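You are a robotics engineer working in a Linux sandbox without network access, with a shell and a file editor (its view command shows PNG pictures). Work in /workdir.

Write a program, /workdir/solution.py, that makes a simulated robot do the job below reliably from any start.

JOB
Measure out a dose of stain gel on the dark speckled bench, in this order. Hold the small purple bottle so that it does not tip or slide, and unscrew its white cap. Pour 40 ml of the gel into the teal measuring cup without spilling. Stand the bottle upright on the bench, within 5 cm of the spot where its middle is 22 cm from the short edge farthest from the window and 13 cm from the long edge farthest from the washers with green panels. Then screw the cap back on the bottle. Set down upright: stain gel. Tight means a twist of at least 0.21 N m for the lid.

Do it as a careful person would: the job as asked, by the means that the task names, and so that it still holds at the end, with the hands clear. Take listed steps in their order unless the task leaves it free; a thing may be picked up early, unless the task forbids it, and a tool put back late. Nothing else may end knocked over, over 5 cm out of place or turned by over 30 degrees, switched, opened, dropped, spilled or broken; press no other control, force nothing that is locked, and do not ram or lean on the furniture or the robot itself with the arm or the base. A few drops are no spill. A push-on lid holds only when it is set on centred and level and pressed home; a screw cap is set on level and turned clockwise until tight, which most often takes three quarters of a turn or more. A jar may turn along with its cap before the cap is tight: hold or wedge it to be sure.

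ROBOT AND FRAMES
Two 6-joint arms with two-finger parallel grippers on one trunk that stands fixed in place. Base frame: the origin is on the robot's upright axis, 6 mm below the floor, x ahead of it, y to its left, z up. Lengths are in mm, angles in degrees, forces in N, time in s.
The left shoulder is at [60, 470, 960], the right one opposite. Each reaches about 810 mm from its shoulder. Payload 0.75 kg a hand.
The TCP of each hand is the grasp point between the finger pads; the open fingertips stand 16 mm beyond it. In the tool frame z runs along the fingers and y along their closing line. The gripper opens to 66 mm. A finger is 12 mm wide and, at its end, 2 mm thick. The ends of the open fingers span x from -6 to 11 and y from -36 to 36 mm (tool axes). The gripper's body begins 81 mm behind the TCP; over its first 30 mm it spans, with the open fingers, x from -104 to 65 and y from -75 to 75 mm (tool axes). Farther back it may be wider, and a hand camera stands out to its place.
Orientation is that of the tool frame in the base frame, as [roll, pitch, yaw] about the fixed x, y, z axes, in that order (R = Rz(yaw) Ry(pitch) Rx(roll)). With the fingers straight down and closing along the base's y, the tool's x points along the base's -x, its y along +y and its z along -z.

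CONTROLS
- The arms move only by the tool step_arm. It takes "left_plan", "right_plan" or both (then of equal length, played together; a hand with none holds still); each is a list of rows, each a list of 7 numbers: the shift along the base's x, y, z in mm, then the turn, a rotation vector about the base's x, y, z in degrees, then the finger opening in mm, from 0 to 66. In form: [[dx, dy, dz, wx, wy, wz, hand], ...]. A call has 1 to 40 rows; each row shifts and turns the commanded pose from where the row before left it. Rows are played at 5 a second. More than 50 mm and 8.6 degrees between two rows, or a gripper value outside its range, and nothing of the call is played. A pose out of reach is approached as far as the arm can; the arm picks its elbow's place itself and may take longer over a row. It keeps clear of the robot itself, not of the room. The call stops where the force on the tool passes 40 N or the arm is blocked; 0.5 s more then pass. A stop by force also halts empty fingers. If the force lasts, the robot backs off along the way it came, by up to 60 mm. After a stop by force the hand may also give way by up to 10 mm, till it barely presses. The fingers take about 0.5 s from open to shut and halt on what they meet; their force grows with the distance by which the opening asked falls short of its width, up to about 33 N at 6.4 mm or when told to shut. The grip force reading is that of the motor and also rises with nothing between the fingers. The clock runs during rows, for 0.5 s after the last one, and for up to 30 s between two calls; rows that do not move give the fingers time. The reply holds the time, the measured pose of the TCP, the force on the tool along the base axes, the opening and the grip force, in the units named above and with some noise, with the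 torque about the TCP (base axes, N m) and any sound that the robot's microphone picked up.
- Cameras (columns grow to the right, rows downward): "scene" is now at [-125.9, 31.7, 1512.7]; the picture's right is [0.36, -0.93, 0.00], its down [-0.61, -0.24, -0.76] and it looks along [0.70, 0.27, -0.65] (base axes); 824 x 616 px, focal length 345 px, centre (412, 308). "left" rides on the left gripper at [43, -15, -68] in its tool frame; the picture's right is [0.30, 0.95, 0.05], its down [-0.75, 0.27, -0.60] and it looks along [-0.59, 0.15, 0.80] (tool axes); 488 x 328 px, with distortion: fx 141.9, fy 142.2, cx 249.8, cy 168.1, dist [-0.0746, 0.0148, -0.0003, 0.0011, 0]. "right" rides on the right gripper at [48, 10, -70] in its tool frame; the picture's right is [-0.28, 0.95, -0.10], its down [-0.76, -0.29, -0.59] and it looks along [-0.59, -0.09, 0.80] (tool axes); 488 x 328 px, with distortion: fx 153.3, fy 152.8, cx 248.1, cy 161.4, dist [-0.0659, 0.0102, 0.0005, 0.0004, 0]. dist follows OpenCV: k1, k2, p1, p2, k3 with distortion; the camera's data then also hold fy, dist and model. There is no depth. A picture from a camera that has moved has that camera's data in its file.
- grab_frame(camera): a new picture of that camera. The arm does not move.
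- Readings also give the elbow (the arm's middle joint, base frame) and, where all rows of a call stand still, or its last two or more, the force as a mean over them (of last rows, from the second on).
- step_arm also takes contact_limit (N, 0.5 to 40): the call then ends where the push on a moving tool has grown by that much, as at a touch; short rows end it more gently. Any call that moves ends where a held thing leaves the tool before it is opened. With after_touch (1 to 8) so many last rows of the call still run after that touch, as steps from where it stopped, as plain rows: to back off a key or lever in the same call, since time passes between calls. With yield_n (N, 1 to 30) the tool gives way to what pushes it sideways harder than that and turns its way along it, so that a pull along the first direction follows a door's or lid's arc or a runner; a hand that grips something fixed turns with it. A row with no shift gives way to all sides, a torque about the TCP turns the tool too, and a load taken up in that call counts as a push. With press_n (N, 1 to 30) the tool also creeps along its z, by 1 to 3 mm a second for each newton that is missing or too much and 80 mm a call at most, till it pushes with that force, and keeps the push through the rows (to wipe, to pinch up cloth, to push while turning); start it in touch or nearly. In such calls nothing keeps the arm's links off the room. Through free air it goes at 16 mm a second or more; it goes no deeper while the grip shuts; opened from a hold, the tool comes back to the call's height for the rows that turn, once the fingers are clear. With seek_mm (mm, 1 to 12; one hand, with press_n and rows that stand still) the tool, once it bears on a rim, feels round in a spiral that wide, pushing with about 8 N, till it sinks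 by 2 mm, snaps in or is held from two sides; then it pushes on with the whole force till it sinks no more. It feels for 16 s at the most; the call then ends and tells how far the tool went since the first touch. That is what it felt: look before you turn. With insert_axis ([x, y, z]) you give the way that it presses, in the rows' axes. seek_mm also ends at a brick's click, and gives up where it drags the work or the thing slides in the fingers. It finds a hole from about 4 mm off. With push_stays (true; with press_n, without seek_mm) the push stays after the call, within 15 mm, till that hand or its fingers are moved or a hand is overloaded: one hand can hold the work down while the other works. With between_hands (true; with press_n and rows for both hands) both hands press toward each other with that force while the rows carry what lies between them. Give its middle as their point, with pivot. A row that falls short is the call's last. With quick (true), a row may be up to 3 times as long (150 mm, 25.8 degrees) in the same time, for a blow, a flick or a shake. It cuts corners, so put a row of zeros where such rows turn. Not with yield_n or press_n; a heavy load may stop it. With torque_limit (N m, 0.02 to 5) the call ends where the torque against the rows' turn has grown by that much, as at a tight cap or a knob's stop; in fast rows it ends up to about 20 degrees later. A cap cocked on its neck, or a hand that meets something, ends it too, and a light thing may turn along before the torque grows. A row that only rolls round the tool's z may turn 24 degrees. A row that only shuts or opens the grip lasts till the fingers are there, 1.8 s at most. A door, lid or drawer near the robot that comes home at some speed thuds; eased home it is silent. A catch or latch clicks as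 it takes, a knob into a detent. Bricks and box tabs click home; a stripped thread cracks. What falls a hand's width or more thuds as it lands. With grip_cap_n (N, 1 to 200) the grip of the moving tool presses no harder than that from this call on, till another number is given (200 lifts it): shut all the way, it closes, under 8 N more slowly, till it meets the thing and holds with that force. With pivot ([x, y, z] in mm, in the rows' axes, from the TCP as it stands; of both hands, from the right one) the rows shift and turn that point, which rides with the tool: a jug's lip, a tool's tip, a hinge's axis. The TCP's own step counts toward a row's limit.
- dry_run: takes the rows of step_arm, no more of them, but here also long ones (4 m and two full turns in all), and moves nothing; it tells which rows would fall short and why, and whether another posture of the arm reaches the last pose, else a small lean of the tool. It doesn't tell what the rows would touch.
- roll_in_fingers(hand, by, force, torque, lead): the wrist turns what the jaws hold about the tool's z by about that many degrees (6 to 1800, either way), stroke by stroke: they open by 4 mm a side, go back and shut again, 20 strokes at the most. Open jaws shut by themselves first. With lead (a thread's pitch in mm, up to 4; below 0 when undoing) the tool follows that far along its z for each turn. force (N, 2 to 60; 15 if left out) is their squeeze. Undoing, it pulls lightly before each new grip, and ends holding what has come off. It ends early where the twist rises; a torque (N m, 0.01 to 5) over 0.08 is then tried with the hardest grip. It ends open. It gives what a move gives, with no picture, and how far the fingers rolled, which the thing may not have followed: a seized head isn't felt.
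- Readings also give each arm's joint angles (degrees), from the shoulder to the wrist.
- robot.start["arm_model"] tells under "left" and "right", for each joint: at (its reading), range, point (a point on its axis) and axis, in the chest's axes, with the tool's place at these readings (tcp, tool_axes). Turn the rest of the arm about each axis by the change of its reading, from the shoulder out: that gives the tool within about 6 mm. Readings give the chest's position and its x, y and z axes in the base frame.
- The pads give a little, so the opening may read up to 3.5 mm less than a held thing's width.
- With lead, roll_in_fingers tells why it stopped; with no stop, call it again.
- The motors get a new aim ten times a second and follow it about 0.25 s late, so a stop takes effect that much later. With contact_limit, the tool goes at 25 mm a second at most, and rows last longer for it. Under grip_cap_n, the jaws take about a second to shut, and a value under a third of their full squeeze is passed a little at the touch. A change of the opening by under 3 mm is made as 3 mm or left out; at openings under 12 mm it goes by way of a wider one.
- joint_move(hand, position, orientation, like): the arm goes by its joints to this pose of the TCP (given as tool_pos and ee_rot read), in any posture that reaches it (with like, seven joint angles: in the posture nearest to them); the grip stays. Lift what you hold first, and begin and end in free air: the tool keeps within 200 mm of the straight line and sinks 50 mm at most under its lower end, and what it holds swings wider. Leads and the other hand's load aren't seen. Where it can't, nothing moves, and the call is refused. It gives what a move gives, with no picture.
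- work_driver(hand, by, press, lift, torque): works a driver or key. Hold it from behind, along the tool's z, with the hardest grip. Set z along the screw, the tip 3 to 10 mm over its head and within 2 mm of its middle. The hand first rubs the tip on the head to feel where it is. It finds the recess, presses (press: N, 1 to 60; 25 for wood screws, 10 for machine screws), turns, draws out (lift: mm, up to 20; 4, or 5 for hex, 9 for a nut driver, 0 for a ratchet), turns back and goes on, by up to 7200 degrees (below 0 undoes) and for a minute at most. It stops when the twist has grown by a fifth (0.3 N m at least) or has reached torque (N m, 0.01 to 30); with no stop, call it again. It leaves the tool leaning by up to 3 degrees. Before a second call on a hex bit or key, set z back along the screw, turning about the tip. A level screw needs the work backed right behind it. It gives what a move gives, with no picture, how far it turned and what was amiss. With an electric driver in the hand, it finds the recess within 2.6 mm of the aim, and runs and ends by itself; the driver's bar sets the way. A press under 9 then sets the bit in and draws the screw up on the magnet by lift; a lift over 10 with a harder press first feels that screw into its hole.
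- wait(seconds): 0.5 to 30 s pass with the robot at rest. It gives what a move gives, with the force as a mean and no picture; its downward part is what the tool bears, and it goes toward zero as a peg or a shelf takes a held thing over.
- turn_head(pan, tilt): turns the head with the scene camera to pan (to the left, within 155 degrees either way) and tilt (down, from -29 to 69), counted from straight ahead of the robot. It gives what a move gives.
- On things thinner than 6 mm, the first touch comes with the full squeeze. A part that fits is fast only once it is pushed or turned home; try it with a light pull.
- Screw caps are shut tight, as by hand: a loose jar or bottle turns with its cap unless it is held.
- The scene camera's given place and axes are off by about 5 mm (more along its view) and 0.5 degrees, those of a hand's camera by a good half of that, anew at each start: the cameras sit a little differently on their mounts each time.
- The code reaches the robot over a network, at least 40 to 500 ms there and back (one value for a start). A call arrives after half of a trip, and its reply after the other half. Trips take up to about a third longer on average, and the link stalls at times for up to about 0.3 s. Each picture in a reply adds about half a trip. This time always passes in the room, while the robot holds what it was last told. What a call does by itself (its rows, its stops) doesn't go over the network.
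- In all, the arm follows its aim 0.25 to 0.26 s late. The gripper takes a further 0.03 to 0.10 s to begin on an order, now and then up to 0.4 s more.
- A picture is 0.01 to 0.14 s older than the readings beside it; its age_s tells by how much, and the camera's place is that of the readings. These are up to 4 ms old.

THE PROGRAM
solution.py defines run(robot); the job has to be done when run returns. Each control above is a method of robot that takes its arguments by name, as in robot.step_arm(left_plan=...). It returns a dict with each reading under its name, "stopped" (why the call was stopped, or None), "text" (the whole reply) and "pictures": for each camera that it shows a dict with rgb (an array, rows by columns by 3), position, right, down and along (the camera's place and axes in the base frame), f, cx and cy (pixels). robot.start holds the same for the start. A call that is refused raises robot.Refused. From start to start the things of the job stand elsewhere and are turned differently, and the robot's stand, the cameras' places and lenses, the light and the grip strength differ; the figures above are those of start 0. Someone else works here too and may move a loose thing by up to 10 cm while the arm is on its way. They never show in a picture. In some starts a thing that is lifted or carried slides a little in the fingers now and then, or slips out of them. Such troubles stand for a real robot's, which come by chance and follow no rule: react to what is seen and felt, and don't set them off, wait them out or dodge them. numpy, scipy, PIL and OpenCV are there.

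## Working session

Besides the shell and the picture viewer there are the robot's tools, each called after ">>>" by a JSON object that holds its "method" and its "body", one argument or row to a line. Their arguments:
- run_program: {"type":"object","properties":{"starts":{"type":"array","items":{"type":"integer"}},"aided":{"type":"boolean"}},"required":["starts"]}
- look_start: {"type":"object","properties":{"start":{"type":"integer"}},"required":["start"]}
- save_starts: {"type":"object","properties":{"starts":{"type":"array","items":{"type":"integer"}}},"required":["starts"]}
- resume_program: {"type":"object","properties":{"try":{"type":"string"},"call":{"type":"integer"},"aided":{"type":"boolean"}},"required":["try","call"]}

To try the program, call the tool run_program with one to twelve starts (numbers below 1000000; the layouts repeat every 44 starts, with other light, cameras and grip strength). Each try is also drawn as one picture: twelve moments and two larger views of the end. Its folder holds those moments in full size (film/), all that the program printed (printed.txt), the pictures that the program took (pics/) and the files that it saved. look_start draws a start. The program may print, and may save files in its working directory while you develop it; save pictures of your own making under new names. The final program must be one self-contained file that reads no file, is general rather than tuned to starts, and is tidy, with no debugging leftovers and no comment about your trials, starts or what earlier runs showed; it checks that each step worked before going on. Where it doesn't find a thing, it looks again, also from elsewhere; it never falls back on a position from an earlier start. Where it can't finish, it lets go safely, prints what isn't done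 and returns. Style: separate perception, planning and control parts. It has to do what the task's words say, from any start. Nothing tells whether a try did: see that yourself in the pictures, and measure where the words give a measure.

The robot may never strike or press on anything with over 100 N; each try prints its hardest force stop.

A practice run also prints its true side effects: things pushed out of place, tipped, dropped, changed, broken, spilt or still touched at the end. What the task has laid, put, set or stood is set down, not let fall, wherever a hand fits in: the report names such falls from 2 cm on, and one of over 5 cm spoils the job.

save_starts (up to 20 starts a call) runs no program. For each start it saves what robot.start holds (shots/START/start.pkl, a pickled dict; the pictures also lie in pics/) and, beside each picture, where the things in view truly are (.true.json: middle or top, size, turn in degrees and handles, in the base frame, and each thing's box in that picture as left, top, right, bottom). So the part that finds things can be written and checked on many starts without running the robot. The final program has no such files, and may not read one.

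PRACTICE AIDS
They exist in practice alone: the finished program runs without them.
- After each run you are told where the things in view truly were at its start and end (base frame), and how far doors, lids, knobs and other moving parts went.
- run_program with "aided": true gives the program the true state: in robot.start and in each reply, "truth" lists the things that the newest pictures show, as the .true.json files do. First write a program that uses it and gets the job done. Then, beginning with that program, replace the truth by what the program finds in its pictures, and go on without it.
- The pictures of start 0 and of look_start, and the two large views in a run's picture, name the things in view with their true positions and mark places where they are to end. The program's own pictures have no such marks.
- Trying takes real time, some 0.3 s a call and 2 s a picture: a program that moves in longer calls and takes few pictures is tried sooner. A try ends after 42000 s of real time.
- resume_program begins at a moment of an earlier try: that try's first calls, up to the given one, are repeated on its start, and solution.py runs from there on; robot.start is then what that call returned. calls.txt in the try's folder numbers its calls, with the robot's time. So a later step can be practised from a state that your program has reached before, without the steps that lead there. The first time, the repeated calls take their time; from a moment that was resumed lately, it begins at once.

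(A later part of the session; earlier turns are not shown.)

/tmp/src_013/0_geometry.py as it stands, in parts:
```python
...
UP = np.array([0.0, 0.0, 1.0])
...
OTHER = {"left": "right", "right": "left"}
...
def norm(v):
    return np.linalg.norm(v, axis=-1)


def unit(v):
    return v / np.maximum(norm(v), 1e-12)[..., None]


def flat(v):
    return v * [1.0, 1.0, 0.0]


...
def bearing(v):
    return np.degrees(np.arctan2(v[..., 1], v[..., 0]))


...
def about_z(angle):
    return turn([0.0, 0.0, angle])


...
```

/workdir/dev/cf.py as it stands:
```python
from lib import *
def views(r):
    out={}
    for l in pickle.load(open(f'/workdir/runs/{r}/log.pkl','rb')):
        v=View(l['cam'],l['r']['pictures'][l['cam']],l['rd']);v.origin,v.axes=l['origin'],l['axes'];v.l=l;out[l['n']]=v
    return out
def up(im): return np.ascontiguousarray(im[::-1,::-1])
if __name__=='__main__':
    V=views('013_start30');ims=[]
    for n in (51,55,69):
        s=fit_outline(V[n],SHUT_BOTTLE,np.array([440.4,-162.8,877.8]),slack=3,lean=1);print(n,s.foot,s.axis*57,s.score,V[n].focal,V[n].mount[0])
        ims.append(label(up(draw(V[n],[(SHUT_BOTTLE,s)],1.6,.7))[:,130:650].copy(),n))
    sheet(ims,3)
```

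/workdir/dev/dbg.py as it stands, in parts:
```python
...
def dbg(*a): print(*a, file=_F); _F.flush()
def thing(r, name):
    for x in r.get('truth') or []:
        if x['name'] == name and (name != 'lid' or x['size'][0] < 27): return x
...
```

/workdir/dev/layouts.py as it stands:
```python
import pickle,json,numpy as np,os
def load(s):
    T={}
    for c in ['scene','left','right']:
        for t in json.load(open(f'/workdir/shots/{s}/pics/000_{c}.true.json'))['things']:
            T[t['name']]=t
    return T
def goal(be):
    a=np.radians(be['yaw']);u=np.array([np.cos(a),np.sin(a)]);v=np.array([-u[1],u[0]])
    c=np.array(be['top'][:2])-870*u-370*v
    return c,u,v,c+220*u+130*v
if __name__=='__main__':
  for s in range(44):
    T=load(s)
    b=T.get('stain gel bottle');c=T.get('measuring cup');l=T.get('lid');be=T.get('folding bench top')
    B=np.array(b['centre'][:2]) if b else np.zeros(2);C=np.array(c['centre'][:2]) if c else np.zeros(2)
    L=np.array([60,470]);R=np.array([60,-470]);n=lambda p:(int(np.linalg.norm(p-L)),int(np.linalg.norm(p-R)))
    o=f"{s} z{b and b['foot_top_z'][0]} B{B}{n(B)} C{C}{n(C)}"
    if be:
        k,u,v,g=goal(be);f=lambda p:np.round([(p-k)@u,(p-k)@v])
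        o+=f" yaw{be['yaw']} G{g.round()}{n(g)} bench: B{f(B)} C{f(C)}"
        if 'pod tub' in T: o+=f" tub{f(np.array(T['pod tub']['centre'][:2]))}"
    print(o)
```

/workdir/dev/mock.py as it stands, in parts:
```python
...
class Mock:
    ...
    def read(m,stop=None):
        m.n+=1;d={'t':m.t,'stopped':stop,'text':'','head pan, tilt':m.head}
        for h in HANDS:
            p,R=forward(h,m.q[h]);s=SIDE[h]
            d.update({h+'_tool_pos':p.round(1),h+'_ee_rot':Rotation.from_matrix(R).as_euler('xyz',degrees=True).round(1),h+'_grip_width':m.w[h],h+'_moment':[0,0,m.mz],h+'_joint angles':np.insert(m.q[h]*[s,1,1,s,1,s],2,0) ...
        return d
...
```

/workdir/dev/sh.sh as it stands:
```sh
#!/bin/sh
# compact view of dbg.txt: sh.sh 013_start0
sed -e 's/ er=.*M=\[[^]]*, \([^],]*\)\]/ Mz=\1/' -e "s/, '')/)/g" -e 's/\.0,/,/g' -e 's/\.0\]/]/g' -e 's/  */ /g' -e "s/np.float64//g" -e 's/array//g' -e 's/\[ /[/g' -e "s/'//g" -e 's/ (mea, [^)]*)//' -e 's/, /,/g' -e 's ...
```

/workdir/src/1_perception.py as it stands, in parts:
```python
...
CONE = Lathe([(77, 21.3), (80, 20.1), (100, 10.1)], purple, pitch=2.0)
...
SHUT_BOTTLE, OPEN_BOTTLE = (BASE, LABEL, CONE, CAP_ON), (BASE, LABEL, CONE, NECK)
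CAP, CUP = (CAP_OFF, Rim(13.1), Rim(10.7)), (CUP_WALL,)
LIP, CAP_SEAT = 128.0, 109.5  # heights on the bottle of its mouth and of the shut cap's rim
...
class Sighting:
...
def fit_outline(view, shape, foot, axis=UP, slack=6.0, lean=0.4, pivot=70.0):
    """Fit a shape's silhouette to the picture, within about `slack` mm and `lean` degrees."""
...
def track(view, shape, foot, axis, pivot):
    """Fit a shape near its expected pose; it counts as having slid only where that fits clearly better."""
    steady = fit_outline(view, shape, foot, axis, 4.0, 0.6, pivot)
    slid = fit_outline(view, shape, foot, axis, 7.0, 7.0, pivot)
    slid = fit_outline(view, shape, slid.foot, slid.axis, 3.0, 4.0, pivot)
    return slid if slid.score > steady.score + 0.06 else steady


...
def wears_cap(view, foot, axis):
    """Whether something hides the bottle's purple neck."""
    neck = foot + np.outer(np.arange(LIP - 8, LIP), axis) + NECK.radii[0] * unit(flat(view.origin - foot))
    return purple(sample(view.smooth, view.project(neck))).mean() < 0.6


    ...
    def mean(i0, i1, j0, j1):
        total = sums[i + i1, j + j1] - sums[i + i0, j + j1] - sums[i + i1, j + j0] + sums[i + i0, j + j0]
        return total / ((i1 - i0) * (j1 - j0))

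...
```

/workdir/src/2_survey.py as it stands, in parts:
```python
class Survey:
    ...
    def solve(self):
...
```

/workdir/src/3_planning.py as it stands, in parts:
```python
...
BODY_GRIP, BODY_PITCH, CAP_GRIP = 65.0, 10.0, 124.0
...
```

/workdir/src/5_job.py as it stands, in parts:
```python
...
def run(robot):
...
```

```bash
cd /workdir; sed -i 's/^sed -e/sed -e "s\/ stopped in row.*\/ STOP\/" -e/' dev/sh.sh; sh dev/sh.sh 019_start15 | sed -n '/#58 /,/#96 /p' | sed -e 's/ q=.*\]//' | cut -c1-140; cat dev/zz.py; cd dev; python zz.py 019_start15 82 96
```

```text
 #58 step6 r p=[413.6 -34 942.8] e=[-0.7 -0.2 -3.1] Mz=0.39 w=65.9 
 #59 step1 r p=[414.9 -33.7 942.2] e=[0.6 0.1 -3.7] Mz=-0.12 w=65.9 
 #60 step1 r p=[415 -33.5 946.1] e=[0.6 0.3 0.2] Mz=-0.28 w=65.9 
 #61 look right (sta,[416,-34,943],163,0) (lid,[416,-34,1000],163,0)
> find_upright S([414.1 -33.8 880 ] [-0.1 -0.2] 0.65) 
 #62 step2 r p=[414.6 -33.6 946.4] e=[0.2 0.1 0.5] Mz=-0.14 w=41.8 
 #63 look right (sta,[417,-35,943],162,0) (lid,[417,-35,1000],162,0)
> track S([414.9 -33.7 880.9] [0.2 -0.1] 0.61) 
> close_on_bottle True 
> grasp_bottle True 
> take_bottle None T217
> present_bottle False 
 #64 step22 l p=[423.3 20.4 1053.1] e=[-1.1 -0.1 -2.2] Mz=0.44 w=45.9 
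 #65 step1 l p=[425.1 18.7 1042.3] e=[0.6 -1.7 2.4] Mz=0.34 w=45.9 
 #66 step3 l p=[425.2 20.2 1003.9] e=[0.7 -0.2 -1 ] Mz=0.28 w=45.9 
 #67 look left (sta,[416,-35,943],162,0) (lid,[417,-35,1000],162,0)
> track S([413.9 -37.6 880.6] [-0.3 0.4] 0.60) 
> find_upright S([413.8 -37.7 880.7] [-0.2 0.2] 0.60) 
> see_held_bottle [-1.1 -2.8 -0.3] 
 #68 step6 l p=[413.2 -35 999.8] e=[-0.1 1.8 -4.7] Mz=-0.38 w=45.9 
 #69 step1 l p=[413.2 -37.1 1002.5] e=[-0.1 -0.3 -2.1] Mz=-0.3 w=45.9 
 #70 look left (sta,[416,-35,943],162,0) (lid,[417,-35,1000],162,0)
> track S([413 -34.2 879.3] [0.2 -0.7] 0.46) 
> find_upright S([413 -34.3 879.3] [0.2 -0.6] 0.46) 
> see_held_bottle [-1 -1.5 -1.6] 
> find_cap [-1.1 -1.8 56.9] 
 #71 step1 l p=[414.3 -36.7 1002.5] e=[0.9 -1.1 -0.8] Mz=-0.33 w=45.9 
 #72 step2 l p=[413.6 -36.7 1001.8] e=[0.2 -1 -1.5] Mz=-0.29 w=21.5 
 #73 step13 l p=[413.5 -35 1002.9] e=[0 0.7 0.6] Mz=-0.29 w=21.5 
> stroke 64.56 
 #74 step1 l p=[413.7 -35.1 1002.9] e=[0.2 -0.1 -0.1] Mz=0.3 w=21.5 
 #75 step2 l p=[413.6 -35.2 1001.9] e=[0.2 -0.2 -1.1] Mz=0.17 w=46.2 
 #76 step13 l p=[411.9 -35 1003 ] e=[-0.3 0.4 -0.3] Mz=0.47 w=46.2 
 #77 step2 l p=[412.1 -35 1003 ] e=[-0.1 0.4 -0.3] Mz=0.26 w=21.5 
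 #78 step14 l p=[412.4 -34.7 1004 ] e=[0.2 0.7 0.5] Mz=-0.31 w=21.5 
> stroke 64.96 
 #79 step1 l p=[412.3 -34.7 1003.8] e=[-0.1 -0 -0.2] Mz=0.32 w=21.5 
 #80 step2 l p=[412.5 -34.5 1003 ] e=[0.1 0.2 -1 ] Mz=0.2 w=45.5 
 #81 step13 l p=[412.4 -34.8 1003.7] e=[0.4 0.6 0.5] Mz=0.43 w=45.5 
 #82 step2 l p=[412.3 -34.9 1003.5] e=[0.3 0.5 0.3] Mz=0.24 w=21.5 
 #83 step14 l p=[412 -34.4 1004.7] e=[-0.1 1 0.7] Mz=-0.31 w=21.5 
> stroke 64.85 
 #84 step1 l p=[412 -34.2 1004.7] e=[-0 0.2 0 ] Mz=0.27 w=21.5 
 #85 step2 l p=[412.1 -34.2 1004.3] e=[0.2 0.2 -0.5] Mz=0.2 w=45.5 
 #86 step13 l p=[412.9 -34.1 1003.6] e=[0.7 1.3 0.2] Mz=0.38 w=45.5 
 #87 step2 l p=[412.4 -34.4 1002.9] e=[0.2 1 -0.5] Mz=0.29 w=21.8 
 #88 step14 l p=[411.9 -34.7 1003.9] e=[-0.4 0.7 0.5] Mz=-0.3 w=21.8 
> stroke 64.95 
 #89 step3 l p=[412.6 -35.2 1004.1] e=[0.7 -0.5 -10.9] Mz=0.14 w=21.8 
 #90 step3 l p=[412.7 -34.8 1015.2] e=[0.8 -0.1 -10.7] Mz=0.19 w=21.8 
 #91 step8 l p=[412 -36.4 1046.3] e=[0.1 -1.7 -14.6] Mz=0.23 w=21.8 
> cap_lifts True 
 #92 step4 l p=[375.5 -2.9 1049.9] e=[12.6 -1 -8.3] Mz=0.27 w=22.6 STOP
 #93 look left (sta,[387,-14,991],168,15) (lid,[378,-3,1048],59,15)
> track S([376.1 -4.7 1036.6] [-4 8.8] 0.41) 
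> check_cap None T369
 #94 step18 l p=[386.5 10.9 1057 ] e=[-89.4 -459.1 -139.6] Mz=-0.35 w=23.7 STOP
> unscrew None T374
 #95 step2 r p=[386.8 -3.1 962.4] e=[-7.4 7.8 4.6] Mz=0.22 w=39.6
 #96 step2 r p=[386.1 -2.9 959.9] e=[-8.1 8 2.1] Mz=0.03 w=39.6
from cf import *
run=sys.argv[1];a,b=int(sys.argv[2]),int(sys.argv[3])
M=[m for m in pickle.load(open(f'/workdir/runs/{run}/mov.pkl','rb')) if a<=m['n']<=b]
z0={h:M[0]['r'][h+'_tool_pos'][2] for h in HANDS}
print(run,' | '.join(f"{m['n']} e{forward(m['h'],m['aim'])[0][2]-forward(m['h'],m['q'])[0][2]:.0f} t{m['r'][m['h']+'_tool_pos'][2]-z0[m['h']]:.1f} h{m['r'][OTHER[m['h']]+'_tool_pos'][2]-z0[OTHER[m['h']]]:.1f} F{m['r'][m['h']+'_ft_force'][2]:.0f}/{m['r'][OTHER[m['h']]+'_ft_force'][2]:.0f} w{m['r'][m['h']+'_grip_width']}" for m in M))
019_start15 82 e-0 t0.0 h0.0 F2/-2 w21.5 | 83 e-1 t2.4 h0.1 F4/-2 w21.5 | 84 e-0 t2.4 h0.2 F-1/-2 w21.5 | 85 e0 t1.9 h0.2 F-4/-2 w45.5 | 86 e-0 t0.1 h0.2 F3/-2 w45.5 | 87 e1 t-0.6 h0.2 F4/-2 w21.8 | 88 e-1 t1.6 h0.2 F4/-2 w21.8 | 89 e11 t1.7 h0.4 F-14/-0 w21.8 | 90 e11 t12.8 h2.7 F-13/0 w21.8 | 91 e15 t43.8 h10.6 F-15/-1 w21.8 | 92 e8 t47.4 h13.6 F-1/-1 w22.6 | 94 e140 t54.6 h18.8 F-1/-0 w23.7 | 95 e-5 t15.9 h54.6 F4/0 w39.6 | 96 e-2 t13.4 h52.2 F2/-3 w39.6
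```

```bash
cd /workdir/dev; nproc; cat > t_off.py <<'E'
from cf import *
import re
from multiprocessing import Pool
def pairs(run):
    txt=open(f'/workdir/runs/{run}/dbg.txt').read().split('\n');out=[]
    for i,l in enumerate(txt):
        if l.startswith('> cap_offset'): out.append(tuple(int(re.search(r'#(\d+)',txt[i-k]).group(1)) for k in (2,1)))
    return out
def carried(l,h):
    p,R=l['poses'][h];f,a=l['loads'][h];return p+R@f,R@a
def cases(run,most=4):
    V=views(run);P=pairs(run)
    for a,b in P[::max(1,len(P)//most)][:most]:
        vh,vt=V[a],V[b];bt,lt=thing(vt.l['r'],'stain gel bottle'),thing(vt.l['r'],'lid')
        if not bt or not lt or bt['tilt']>1: continue
        true=np.array(lt['centre'])-11*UP-np.array(bt['centre'])-(LIP-64)*UP
        yield a,vh,vt,carried(vh.l,vh.name),carried(vt.l,vt.name),true
def work(run):
    s=run[:3]+'_'+run[9:]
    for a,vh,vt,(foot,axis),(rim,cax),true in cases(run):
        sight=unit(flat(rim-vt.origin));t=rim-true-LIP*axis
        fits=[fit_outline(vt,OPEN_BOTTLE,t+d*sight,axis,4,1,LIP) for d in (-18,-9,0,9,18)]
        best=max(fits,key=lambda f:f.score)
        s+=f' | {true@sight:.0f}: {(best.foot+LIP*best.axis-t-LIP*axis)@sight:.1f} {best.score:.2f} ({(fits[2].foot+LIP*fits[2].axis-t-LIP*axis)@sight:.1f})'
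    return s
if __name__=='__main__':
    import os
    runs=sorted(r for r in os.listdir('/workdir/runs') if r[:3] in('018','019'))
    for s in Pool(4).map(work,runs): print(s)
E
time python t_off.py
```

```text
2
018_11 | 17: -1.8 0.71 (-1.8) | 25: -2.5 0.48 (-2.5) | 26: 0.2 0.48 (-1.9) | 22: -0.4 0.64 (-0.6)
018_16 | 0: 6.4 0.50 (-0.2) | 0: 0.1 0.45 (0.3)
018_20 | -3: -0.2 0.61 (-0.2) | 1: -4.1 0.51 (-4.1)
018_30 | -0: -1.6 0.54 (-1.6) | -1: -1.9 0.49 (-1.9)
018_34 | -1: -1.1 0.39 (-0.9) | 1: -0.8 0.37 (-0.8)
018_39 | -6: 4.2 0.73 (4.2) | 0: -0.2 0.57 (-0.6)
018_4 | -3: -3.4 0.49 (-2.7) | 1: -2.2 0.43 (-2.2)
018_42 | -3: -1.0 0.46 (-0.4) | -0: -0.6 0.43 (-0.6)
019_11
019_12 | 10: -1.2 0.50 (-1.2) | 15: -1.1 0.50 (-1.1) | 18: -0.8 0.46 (-0.9) | 8: -0.8 0.44 (-1.0)
019_14 | 12: 1.9 0.54 (1.9) | 4: -1.6 0.52 (3.3) | 11: 2.6 0.55 (2.8) | 8: -2.1 0.47 (2.6)
019_15
019_28 | 12: -1.0 0.49 (-1.0) | 10: -0.4 0.46 (-0.4) | 12: 0.0 0.47 (-0.1) | 10: 0.6 0.44 (0.5)
019_3 | 21: -0.3 0.47 (-0.3) | 15: -2.1 0.44 (-2.1) | 13: -1.3 0.40 (-1.1) | 11: -1.2 0.37 (-1.2)
019_35 | -1: -1.8 0.45 (-1.6)
019_42
019_5 | 12: 0.1 0.50 (0.1) | 18: 0.7 0.49 (0.7) | 14: 0.9 0.54 (1.1) | 16: 0.1 0.56 (0.1)
019_7 | 15: -0.4 0.42 (-0.4) | 14: -0.6 0.38 (-0.6) | 15: 0.1 0.46 (0.1) | 16: 5.9 0.44 (-0.0)
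019_8 | 38: -0.6 0.34 (-0.7) | 41: -0.5 0.32 (-0.5) | 26: 3.5 0.40 (-0.7) | 27: -0.8 0.44 (-0.8)
019_9 | 11: 2.3 0.51 (2.2) | 11: 3.9 0.51 (3.9)
real	0m8.722s
user	0m14.280s
sys	0m2.739s
```

```bash
cd /workdir/dev; cat > t_off2.py <<'E'
from t_off import *
def fit_in_depth(view, shape, foot, axis, pivot):
    sight = unit(flat(foot - view.origin))
    fits = [fit_outline(view, shape, foot + d * sight, axis, 4, 1, pivot) for d in (0, -8, 8, -16, 16)]
    return max(fits, key=lambda fit: fit.score - 0.002 * norm(fit.foot - foot))
def est(vh,vt,foot,axis,rim,cax,skew):
    nt=fit_in_depth(vt,OPEN_BOTTLE,foot+skew,axis,LIP);ct=fit_outline(vt,CAP,rim,cax,1.5,.6,0)
    ot=ct.foot-nt.foot-LIP*nt.axis
    nh=fit_outline(vh,OPEN_BOTTLE,foot,axis,4,1,LIP);ch=fit_outline(vh,CAP,nh.foot+LIP*nh.axis+ot,cax,4,.6,0)
    oh=ch.foot-nh.foot-LIP*nh.axis
    W=[np.linalg.inv(4*(n.spread+c.spread)+4*np.outer(*[unit(c.foot-v.origin)]*2)) for v,n,c in((vt,nt,ct),(vh,nh,ch))]
    return np.linalg.solve(sum(W),W[0]@ot+W[1]@oh),ot,oh,ch.score
def work(run):
    s=run[:3]+'_'+run[9:];rng=np.random.default_rng(0)
    for a,vh,vt,(foot,axis),(rim,cax),true in cases(run,4):
        if norm(flat(true))>20: continue
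        R=about_z(bearing(vt.l['poses'][vt.name][1][:,2]));skew=rim-true-LIP*axis-foot+rng.normal(size=3)*[5,5,2]
        o,ot,oh,sc=est(vh,vt,foot,axis,rim,cax,skew)
        s+=' | %.0f %.0f %.0f'%tuple((o-true)@R)+f' t{((ot-true)@R)[0]:.0f} h{((oh-true)@R)[0]:.0f} {sc*100:.0f}'
    return s
if __name__=='__main__':
    import os
    runs=sorted(r for r in os.listdir('/workdir/runs') if r[:3] in('018','019'))
    for s in Pool(2).map(work,runs): print(s.replace('-0 ','0 '))
E
time python t_off2.py
```

```text
018_11 | 1 0 0 t2 h0 69
018_16 | 0 0 0 t-6 h0 46 | 0 0 0 t0 h-1 40
018_20 | 0 0 1 t0 h-1 39 | 0 0 0 t4 h-1 37
018_30 | 2 1 1 t2 h1 32 | 0 1 0 t2 h1 31
018_34 | 0 -1 0 t1 h-1 35 | 0 -1 0 t1 h0 29
018_39 | 0 2 1 t-4 h-1 37 | 0 1 1 t0 h-1 32
018_4 | 0 0 0 t3 h-2 44 | 0 0 1 t2 h-3 37
018_42 | 0 0 1 t1 h0 39 | 1 0 1 t0 h1 30
019_11
019_12 | 1 -1 1 t1 h-1 38 | 1 -1 1 t1 h-1 39 | 2 -1 1 t1 h0 44 | 0 0 1 t2 h-2 36
019_14 | 0 0 1 t-2 h0 37 | 0 0 1 t1 h-2 32 | 4 -1 2 t7 h4 18 | 1 1 2 t-2 h-1 33
019_15
019_28 | 0 0 0 t1 h-1 42 | 0 0 0 t1 h-1 35 | 1 -1 -1 t7 h2 34 | -1 0 1 t0 h2 33
019_3 | 1 0 0 t2 h0 47 | 1 1 0 t2 h-1 40 | 13 2 2 t12 h11 17
019_35 | 1 -1 1 t1 h0 31
019_42
019_5 | 1 0 0 t0 h0 48 | 0 0 1 t0 h0 49 | 9 0 2 t13 h9 22 | 1 1 1 t1 h1 48
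019_7 | -2 0 0 t0 h-2 32 | -1 1 0 t1 h-3 26 | 0 0 1 t0 h-2 29 | 1 -1 1 t0 h-3 33
019_8
019_9 | 0 0 1 t0 h-2 49 | -1 1 0 t-4 h-3 46
real	0m9.082s
user	0m16.264s
sys	0m1.618s
```

```bash
cd /workdir/dev; cat > t_off2.py <<'E'
from t_off import *
def est(vh,vt,foot,axis,rim,cax,skew):
    nh=fit_outline(vh,OPEN_BOTTLE,foot,axis,4,1,LIP);ct=fit_outline(vt,CAP,rim,cax,1.5,.6,0);H=[]
    for d in (0,-7,7,-14,14):
        nt=fit_outline(vt,OPEN_BOTTLE,foot+skew+d*unit(flat(rim-vt.origin)),axis,4,1,LIP);ot=ct.foot-nt.foot-LIP*nt.axis
        ch=fit_outline(vh,CAP,nh.foot+LIP*nh.axis+ot,cax,4,.6,0);oh=ch.foot-nh.foot-LIP*nh.axis
        H.append((nt.score+ch.score-.003*abs(d),nt,ch,ot,oh))
    _,nt,ch,ot,oh=max(H,key=lambda h:h[0])
    W=[np.linalg.inv(4*(n.spread+c.spread)+4*np.outer(*[unit(c.foot-v.origin)]*2)) for v,n,c in((vt,nt,ct),(vh,nh,ch))]
    return np.linalg.solve(sum(W),W[0]@ot+W[1]@oh),ot,oh,ch.score
def work(run):
    E=[];rng=np.random.default_rng(0)
    for a,vh,vt,(foot,axis),(rim,cax),true in cases(run,12):
        if norm(flat(true))>20: continue
        R=about_z(bearing(vt.l['poses'][vt.name][1][:,2]));skew=rim-true-LIP*axis-foot+rng.normal(size=3)*[5,5,2]
        o,ot,oh,sc=est(vh,vt,foot,axis,rim,cax,skew);E.append((o-true)@R)
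    return f'{run} {len(E)} mean {np.mean(E,0)} max {np.abs(E).max(0)}' if E else ''
if __name__=='__main__':
    import os
    runs=sorted(r for r in os.listdir('/workdir/runs') if r[:3] in('018','019'))
    for s in Pool(2).map(work,runs): s and print(s)
E
time python t_off2.py
```

```text
018_start11 1 mean [0.7 0.4 0.4] max [0.7 0.4 0.4]
018_start16 2 mean [ 0.3  0.1 -0.3] max [0.7 0.4 0.4]
018_start20 2 mean [ 0.  -0.2  0.9] max [0.1 0.3 1.4]
018_start30 2 mean [1.  1.2 0.4] max [1.6 1.3 0.9]
018_start34 2 mean [ 0.1 -0.6  0.2] max [0.3 0.7 0.5]
018_start39 2 mean [-0.3  1.3  0.9] max [0.5 1.5 1.4]
018_start4 2 mean [ 0.1 -0.2  0.5] max [0.1 0.3 0.6]
018_start42 2 mean [ 0.5 -0.3  1.1] max [0.8 0.3 1.3]
019_start12 12 mean [ 1.1 -1.2  1.2] max [10.4  4.3  2.9]
019_start14 12 mean [0.4 0.3 1.3] max [2.1 3.5 2.6]
019_start28 12 mean [-0.2  0.3  0.4] max [5.1 9.1 1.5]
019_start3 3 mean [ 1.3 -0.8  0.6] max [1.7 3.3 0.8]
019_start35 1 mean [ 1.5 -0.9  1.2] max [1.5 0.9 1.2]
019_start5 11 mean [ 0.5 -0.3  0.5] max [2.  4.3 1.3]
019_start7 12 mean [-1.2 -0.5  0.2] max [2.5 6.9 1.1]
019_start9 6 mean [-1.3 -0.1  0.4] max [2.7 7.6 1.2]
real	0m21.624s
user	0m41.159s
sys	0m1.538s
```

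```bash
cd /workdir; sh dev/sh.sh 019_start42 | sed -n '/> pour None/,$p' | grep -v "track\|find_upright" | sed -e 's/\([0-9][0-9]\)\.[0-9]\([] ]\)/\1\2/g' -e 's/ Mz=[^ ]*//' | cut -c1-130 | head -50; sed -n '/^def wrist_offset/,/^def side_grip/p' src/0_geometry.py; sed -n 1,40p src/0_geometry.py | grep -n "="
```

```text
> pour None T2968
> withdraw None T2968
> retire_turner None T2968
> hold_bottle None T2968
> plan_at_goal (1.52 [518 -163 880 ] 78.74 -64.08 -39.08 -64.08) 
> lift_bottle None T2969
 #201 step37 r p=[516 -165 1047] e=[0.2 -0.6 3.1] w=41 q=[16 22 95 -91 -62 66] 
> swing_bottle None T3032
 #202 look right (sta,[520,-169,1046],-80,1) (lid,[470,472,1206],-113,5)
 #203 step6 r p=[517 -166 980] e=[0.8 -1.5 6.3] w=41 q=[16 29 99 -86 -63 56] 
 #204 step1 r p=[517 -165 973] e=[0.4 -0.2 -0.7] w=41 q=[16 30 99 -86 -63 55] 
 #205 look right (sta,[520,-168,972],-80,0) (lid,[470,472,1206],-113,5)
> carry_bottle None T3052
 #206 step3 r p=[516 -163 954] e=[0.2 1.5 -1.7] w=41 q=[16 32 99 -84 -64 52] 
 #207 step2 r p=[516 -164 950] e=[-0.2 1.1 -2 ] w=41 q=[16 32 99 -84 -64 51] 
 #208 step2 r p=[516 -164 945] e=[-0.4 0.9 -2.3] w=41 q=[16 33 100 -84 -64 51] 
 #209 step2 r p=[516 -164 944] e=[-0.3 1.1 0.3] w=41 q=[16 33 100 -83 -64 50] 
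 #210 step2 r p=[515 -164 944] e=[-1 1.2 3.9] w=41 q=[16 33 100 -83 -65 50] 
 #211 step1 r p=[515 -164 944 ] e=[0 0.1 -0.1] w=41 q=[16 33 100 -83 -65 50] 
 #212 step2 r p=[515 -164 944 ] e=[0 0.1 -0.1] w=65 q=[16 33 100 -83 -65 50] 
> lower_bottle [518 -161 880 ] 
 #213 look right (sta,[518,-166,943],-80,0) (lid,[470,472,1206],-113,5)
> stand_bottle [517 -162 881] 
> stand_at_goal None T3087
 #214 look left (sta,[518,-166,943],-80,0) (lid,[470,472,1206],-113,5)
> check_cap None T3089
 #215 look right (sta,[518,-166,943],-80,0) (lid,[470,472,1206],-113,5)
 #216 step2 r p=[515 -164 943] e=[0 0.1 -0.1] w=41 q=[16 33 100 -83 -64 50] 
 #217 look right (sta,[518,-166,943],-80,0) (lid,[470,472,1206],-113,5)
> close_on_bottle True 
> hold_bottle None T3097
> present_bottle False 
 #218 step21 l p=[458 -84 1087] e=[0.6 3.3 3.5] w=22 q=[-58 31 78 -39 -23 31] 
 #219 step3 l p=[480 -127 1086] e=[-1.5 0.4 2.6] w=22 q=[-58 41 60 -51 -17 44] 
 #220 step3 l p=[483 -128 1051] e=[1.9 -0.2 2.1] w=22 q=[-58 44 62 -44 -20 37] 
 #221 look left (sta,[518,-166,943],-80,0) (lid,[485,-128,1054],-157,0)
> check_cap None T3116
 #222 look left (sta,[518,-166,943],-80,0) (lid,[485,-128,1053],-157,0)
> see_held_bottle [12 -16 -1.2] 
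 #223 step12 l p=[520 -173 1013] e=[-6.3 1.4 -19] w=22 q=[-57 65 24 -118 -13 114] 
 #224 step4 l p=[522 -171 987] e=[-3.7 3.3 -45] w=17 q=[-57 66 25 -122 -13 117] 
 #225 step7 l p=[523 -172 987] e=[-3.6 2.7 -45] w=17 q=[-57 67 24 -123 -14 119] [left hand out of reach,approached as far as the a
 #226 step6 l p=[521 -170 987] e=[-5.2 4.4 -45] w=17 q=[-57 65 26 -124 -14 120] [left hand out of reach,approached as far as the a
 #227 step7 l p=[520 -167 987] e=[-6.4 8.1 -45] w=17 q=[-57 63 29 -123 -14 118] STOP
 #228 look right (sta,[514,-159,943],-82,3) (lid,[505,-128,890],87,180)
 #229 look left (sta,[514,-159,943],-82,3) (lid,[505,-128,890],87,180)
> cap_offset [-3.5 4.5 -27] 
 #230 step10 l p=[526 -171 1001] e=[2.7 -0.1 -23] w=15 q=[-57 66 25 -98 -12 93] [stops so far: 1,the hardest at 40 N]
 #231 look right
 #232 look left
def wrist_offset(hand, tcp, axes):
    return tcp - HAND_LENGTH * axes[:, 2] - SHOULDER[hand]


def inverse(hand, tcp, axes, near=None):
    """Joint angles for a tool pose: with the wrist bent up, or else closest to `near`."""
    wrist = wrist_offset(hand, tcp, axes)
    span = min(norm(wrist), UPPER_ARM + FOREARM - 0.01)
    slope = angle_between(wrist, UP)
    excess = UPPER_ARM ** 2 - FOREARM ** 2
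    upper = slope - np.degrees(np.arccos((span ** 2 + excess) / (2 * UPPER_ARM * span)))
    lower = slope + np.degrees(np.arccos((span ** 2 - excess) / (2 * FOREARM * span)))
    arm = [bearing(wrist), upper - ELBOW_CRANK, lower - upper + ELBOW_CRANK]
    rest = (about_z(arm[0]) @ about_y(lower)).T @ axes
    twist, bend = bearing(rest[:, 2]), angle_between(rest[:, 2], UP)
    roll = np.degrees(np.arctan2(rest[2, 1], -rest[2, 0]))
    bent_up = np.array(arm + [wrap(twist + 180.0), -bend, wrap(roll + 180.0)])
    if near is None:
        return bent_up
    return min(bent_up, np.array(arm + [twist, bend, roll]), key=lambda q: np.abs(q - near).sum())


def read_pose(reading, hand):
    axes = Rotation.from_euler("xyz", reading[hand + "_ee_rot"], degrees=True).as_matrix()
    return np.array(reading[hand + "_tool_pos"], float), axes


def read_joints(reading, hand):
    """Motor angles, refined by the tool's pose, which is reported more finely."""
    mirror = np.array([SIDE[hand], 1, 1, SIDE[hand], 1, SIDE[hand]])
    coarse = np.delete(reading[hand + "_joint angles"], 2) * mirror
    return inverse(hand, *read_pose(reading, hand), coarse)
10:# =============================================================================
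12:# =============================================================================
14:UP = np.array([0.0, 0.0, 1.0])
15:HANDS = ("left", "right")
16:OTHER = {"left": "right", "right": "left"}
17:SIDE = {"left": -1.0, "right": 1.0}
18:SHOULDER = {"left": np.array([60.0, 470.0, 959.8]), "right": np.array([60.0, -470.0, 959.8])}
19:UPPER_ARM, FOREARM, HAND_LENGTH, ELBOW_CRANK = 305.8, 300.0, 199.7, 11.23
20:BENCH_HEIGHT = 880.0  # only where the search for the true height begins
24:    return np.linalg.norm(v, axis=-1)
```

```bash
cd /workdir/dev; cat t_goal.py; time python t_goal.py 0 2>&1 | cut -c1-150 | awk 'NR<=30'
```

```text
import os;os.environ['OMP_NUM_THREADS']=os.environ['OPENBLAS_NUM_THREADS']='1'
from t_plan import *
for s in range(int(sys.argv[1]),44,2):
    T,B,C,room,corner=world(s);st=pickle.load(open(f'/workdir/shots/{s}/start.pkl','rb'));v=View('scene',st['pictures']['scene'],st)
    posts=np.vstack([posts_at(C,33,75),posts_at(find_clutter(v,corner,room,C),11,48)]);G=corner+room@GOAL;o=[]
    for h in HANDS:
        p=plan_pour(h,USUAL_LOAD,C,posts)
        if p.cost>3: continue
        g=plan_at_goal(plan_hold,h,G,posts);t=OTHER[h];hs=np.arange(g.low,g.high+1,2.5)
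        o.append((2*p.cost+min(g.cost,3.5),g.cost,f"{s}{h[0]} c{min(g.cost,99):.1f} d{norm(g.foot-G):.0f} sw{g.high-g.low:.0f} span{max(norm(wrist_offset(t,*cap_grip(g.foot,x))) for x in hs):.0f} bend{max(inverse(t,*cap_grip(g.foot,x))[4] for x in hs):.0f};"))
    if min(o)[1]>.25: print(min(o)[2],end=' ',flush=True)
20r c0.4 d32 sw30 span549 bend-44; 28r c0.5 d16 sw35 span575 bend-19; 30r c0.7 d16 sw30 span576 bend-17; 42r c1.4 d32 sw25 span592 bend-12; 
real	0m17.648s
user	0m17.572s
sys	0m0.066s
```

```bash
cd /workdir/dev; python t_goal.py 1 2>&1 | cut -c1-900; echo; sed -n '/^def world/,/^if/p' t_plan.py; cd ..; sh dev/sh.sh 018_start42 | sed -n '/> stand_at_goal/,$p' | grep -v "track\|find_upright\|look" | sed -e 's/\([0-9][0-9]\)\.[0-9]\([] ]\)/\1\2/g' -e 's/ Mz=[^ ]*//' | cut -c1-100 | sed -n 9,36p
```

```text
11r c99.0 d32 sw30 span765 bend-3; 13r c2.2 d32 sw20 span580 bend-36; 23r c20.2 d32 sw20 span641 bend-8; 29r c0.3 d0 sw35 span562 bend-21; 33r c0.4 d16 sw30 span556 bend-24; 35l c0.6 d16 sw25 span555 bend-36; 39r c99.0 d32 sw25 span803 bend-3; 41r c99.0 d32 sw35 span732 bend-3; 

def world(s):
    T=layouts.load(s);be=T.get('folding bench top');z=T['stain gel bottle']['foot_top_z'][0]
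    B,C=(np.r_[T[n]['centre'][:2],z] for n in ('stain gel bottle','measuring cup'))
    if be: room=about_z(be['yaw']);corner=np.r_[be['top'][:2],z]-room@[900,400,0]
    else: room=about_z({11:-93.7,39:-83.5}[s]);corner=np.array({11:[345,-204,z],39:[214,-303,z]}[s])
    return T,B,C,room,corner
if __name__=='__main__':
 #235 step2 l p=[485 -130 1051] e=[0.9 -1.7 1.5] w=23 q=[-58 45 61 -45 -19 38] 
> check_cap None T2510
 #237 step6 l p=[519 -159 1034] e=[1.2 0.9 -7.9] w=23 q=[-57 58 36 -84 -12 78] 
 #238 step2 l p=[519 -160 1041] e=[1.2 -0.6 -0.8] w=23 q=[-57 58 35 -89 -11 83] 
> cap_offset [0 4.8 24] 
 #241 step4 l p=[520 -164 1029] e=[1 1.1 1.4] w=23 q=[-57 60 34 -82 -11 76] 
> cap_offset [1.3 1.2 11] 
> centre_cap ([1.3 1.2 11] R(h-44 p3)) 
 #244 step7 l p=[522 -163 1021 ] e=[-0.4 -1 -6.7] w=23 q=[-56 60 35 -81 -10 61] 
 #245 step12 l p=[523 -162 1017] e=[0.1 0.1 7.1] w=23 q=[-56 60 36 -70 -11 50] 
 #246 step10 l p=[521 -165 1011] e=[8.2 6.8 4.5] w=23 q=[-57 62 34 -75 -12 54] 
 #247 step8 l p=[519 -168 1006 ] e=[7.8 5.5 2.8] w=23 q=[-57 63 33 -76 -13 70] 
 #248 step9 l p=[518 -167 1003] e=[0.2 -0.6 7.3] w=23 q=[-57 62 35 -68 -13 62] 
 #249 step6 l p=[518 -167 1003] e=[-0.4 -0.2 15] w=23 q=[-57 62 36 -61 -13 55] 
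> seat_cap None T2558
 #250 step1 l p=[518 -166 1003] e=[0.2 0.2 -0 ] w=23 q=[-57 62 36 -60 -14 54] 
 #251 step4 l p=[518 -165 1004 ] e=[-0 1.2 3.4] w=23 q=[-50 61 37 53 -14 -58] 
 #252 step1 l p=[517 -165 1003] e=[-0.5 -0.3 -0.7] w=23 q=[-50 61 37 55 -14 -59] 
 #253 step2 l p=[518 -165 1002] e=[-0.2 -0 -1.2] w=46 q=[-50 61 37 55 -14 -59] 
 #254 step5 l p=[522 -167 1005] e=[2.5 1.1 0.1] w=46 q=[-58 64 31 -73 -16 68] 
 #255 step1 l p=[519 -167 1007] e=[0.1 0.9 1.9] w=46 q=[-58 65 30 -76 -19 69] 
 #256 step1 l p=[519 -168 1001] e=[-0.2 -0 -4.4] w=46 q=[-59 66 30 -74 -19 68] 
 #257 step1 l p=[518 -169 1002] e=[-1 -0.9 -3.6] w=46 q=[-59 66 29 -77 -19 71] 
 #258 step1 l p=[517 -170 1005] e=[-2 -2 -0.4] w=46 q=[-59 65 29 -77 -18 71] 
 #259 step1 l p=[520 -168 1005] e=[0.3 -0.3 -0.1] w=46 q=[-58 66 29 -77 -19 71] 
 #260 step2 l p=[520 -167 1004] e=[0.9 0.5 -1.1] w=22 q=[-58 66 29 -78 -19 71] 
 #261 step6 l p=[519 -169 1005] e=[-0.5 -1.5 0.6] w=22 q=[-49 65 32 61 -17 -65] 
> stroke 28.03 
```

```bash
cd /workdir/dev; cat > t_seat.py <<'E'
from t_off import *
for s in (3,5,7,8,9,11,12,14,28,35,42):
    run=f'019_start{s}';V=views(run);txt=open(f'/workdir/runs/{run}/dbg.txt').read().split('\n')
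    for i,l in enumerate(txt):
        if l.startswith('> centre_cap') and ' look ' in txt[i+7]:
            a=int(re.search(r'#(\d+)',txt[i+7]).group(1));vh=V[a];vt=V.get(a+1)
            bt,lt=thing(vh.l['r'],'stain gel bottle'),thing(vh.l['r'],'lid')
            true=bt and lt and np.array(lt['centre'])-np.array(bt['centre'])
            foot,axis=carried(vh.l,vh.name);rim,cax=carried(vh.l,OTHER[vh.name])
            o=f'{s} #{a} {true} tilt{bt and bt["tilt"]} H{wears_cap(vh,foot,axis)}'
            if vt is not None:
                f=track(vt,SHUT_BOTTLE,rim-(CAP_SEAT+3)*cax,cax,CAP_GRIP)
                o+=f' T{wears_cap(vt,rim-(CAP_SEAT+3)*cax,cax)} {(f.foot+CAP_SEAT*f.axis-rim)} {f.score:.2f} {fit_outline(vt,(CONE,),rim-(CAP_SEAT+3)*cax,axis,2,1,CAP_GRIP).score:.2f} rel {rim-foot-CAP_SEAT*axis}'
            print(o)
E
python t_seat.py
```

```text
3 #281 [ 13. -19.  51.] tilt1 HTrue TTrue [-0.4 -2.2  1.3] 0.19 0.04 rel [ 14.8 -21.4  -4.9]
8 #189 [ 14. -39.  55.] tilt0 HFalse
8 #222 [  9. -24.  57.] tilt0 HTrue TTrue [ 1.2 -1.5 -9.1] 0.12 0.07 rel [  8.3 -26.1   2.5]
11 #259 [ 1.  2. 59.] tilt2 HTrue TTrue [-0.5  1.9 -2.1] 0.30 0.29 rel [-15.   13.3   1.7]
14 #298 [ 0. -1. 59.] tilt0 HTrue TTrue [-0.   0.5 -3.7] 0.33 0.52 rel [-0.8 -5.6  4.6]
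28 #381 [-1.  0. 60.] tilt0 HTrue TTrue [-0.4  0.8 -4.3] 0.33 0.64 rel [-0.3 -3.6  7.8]
35 #231 [-1. -1. 59.] tilt1 HTrue TTrue [-1.3 -5.3 -5.4] 0.39 0.52 rel [ 1.6 -1.6  6.3]
42 #254 None tiltNone HTrue TTrue [ 1.   3.  -8.6] 0.16 0.14 rel [  8.6 -14.1  -7.3]
```

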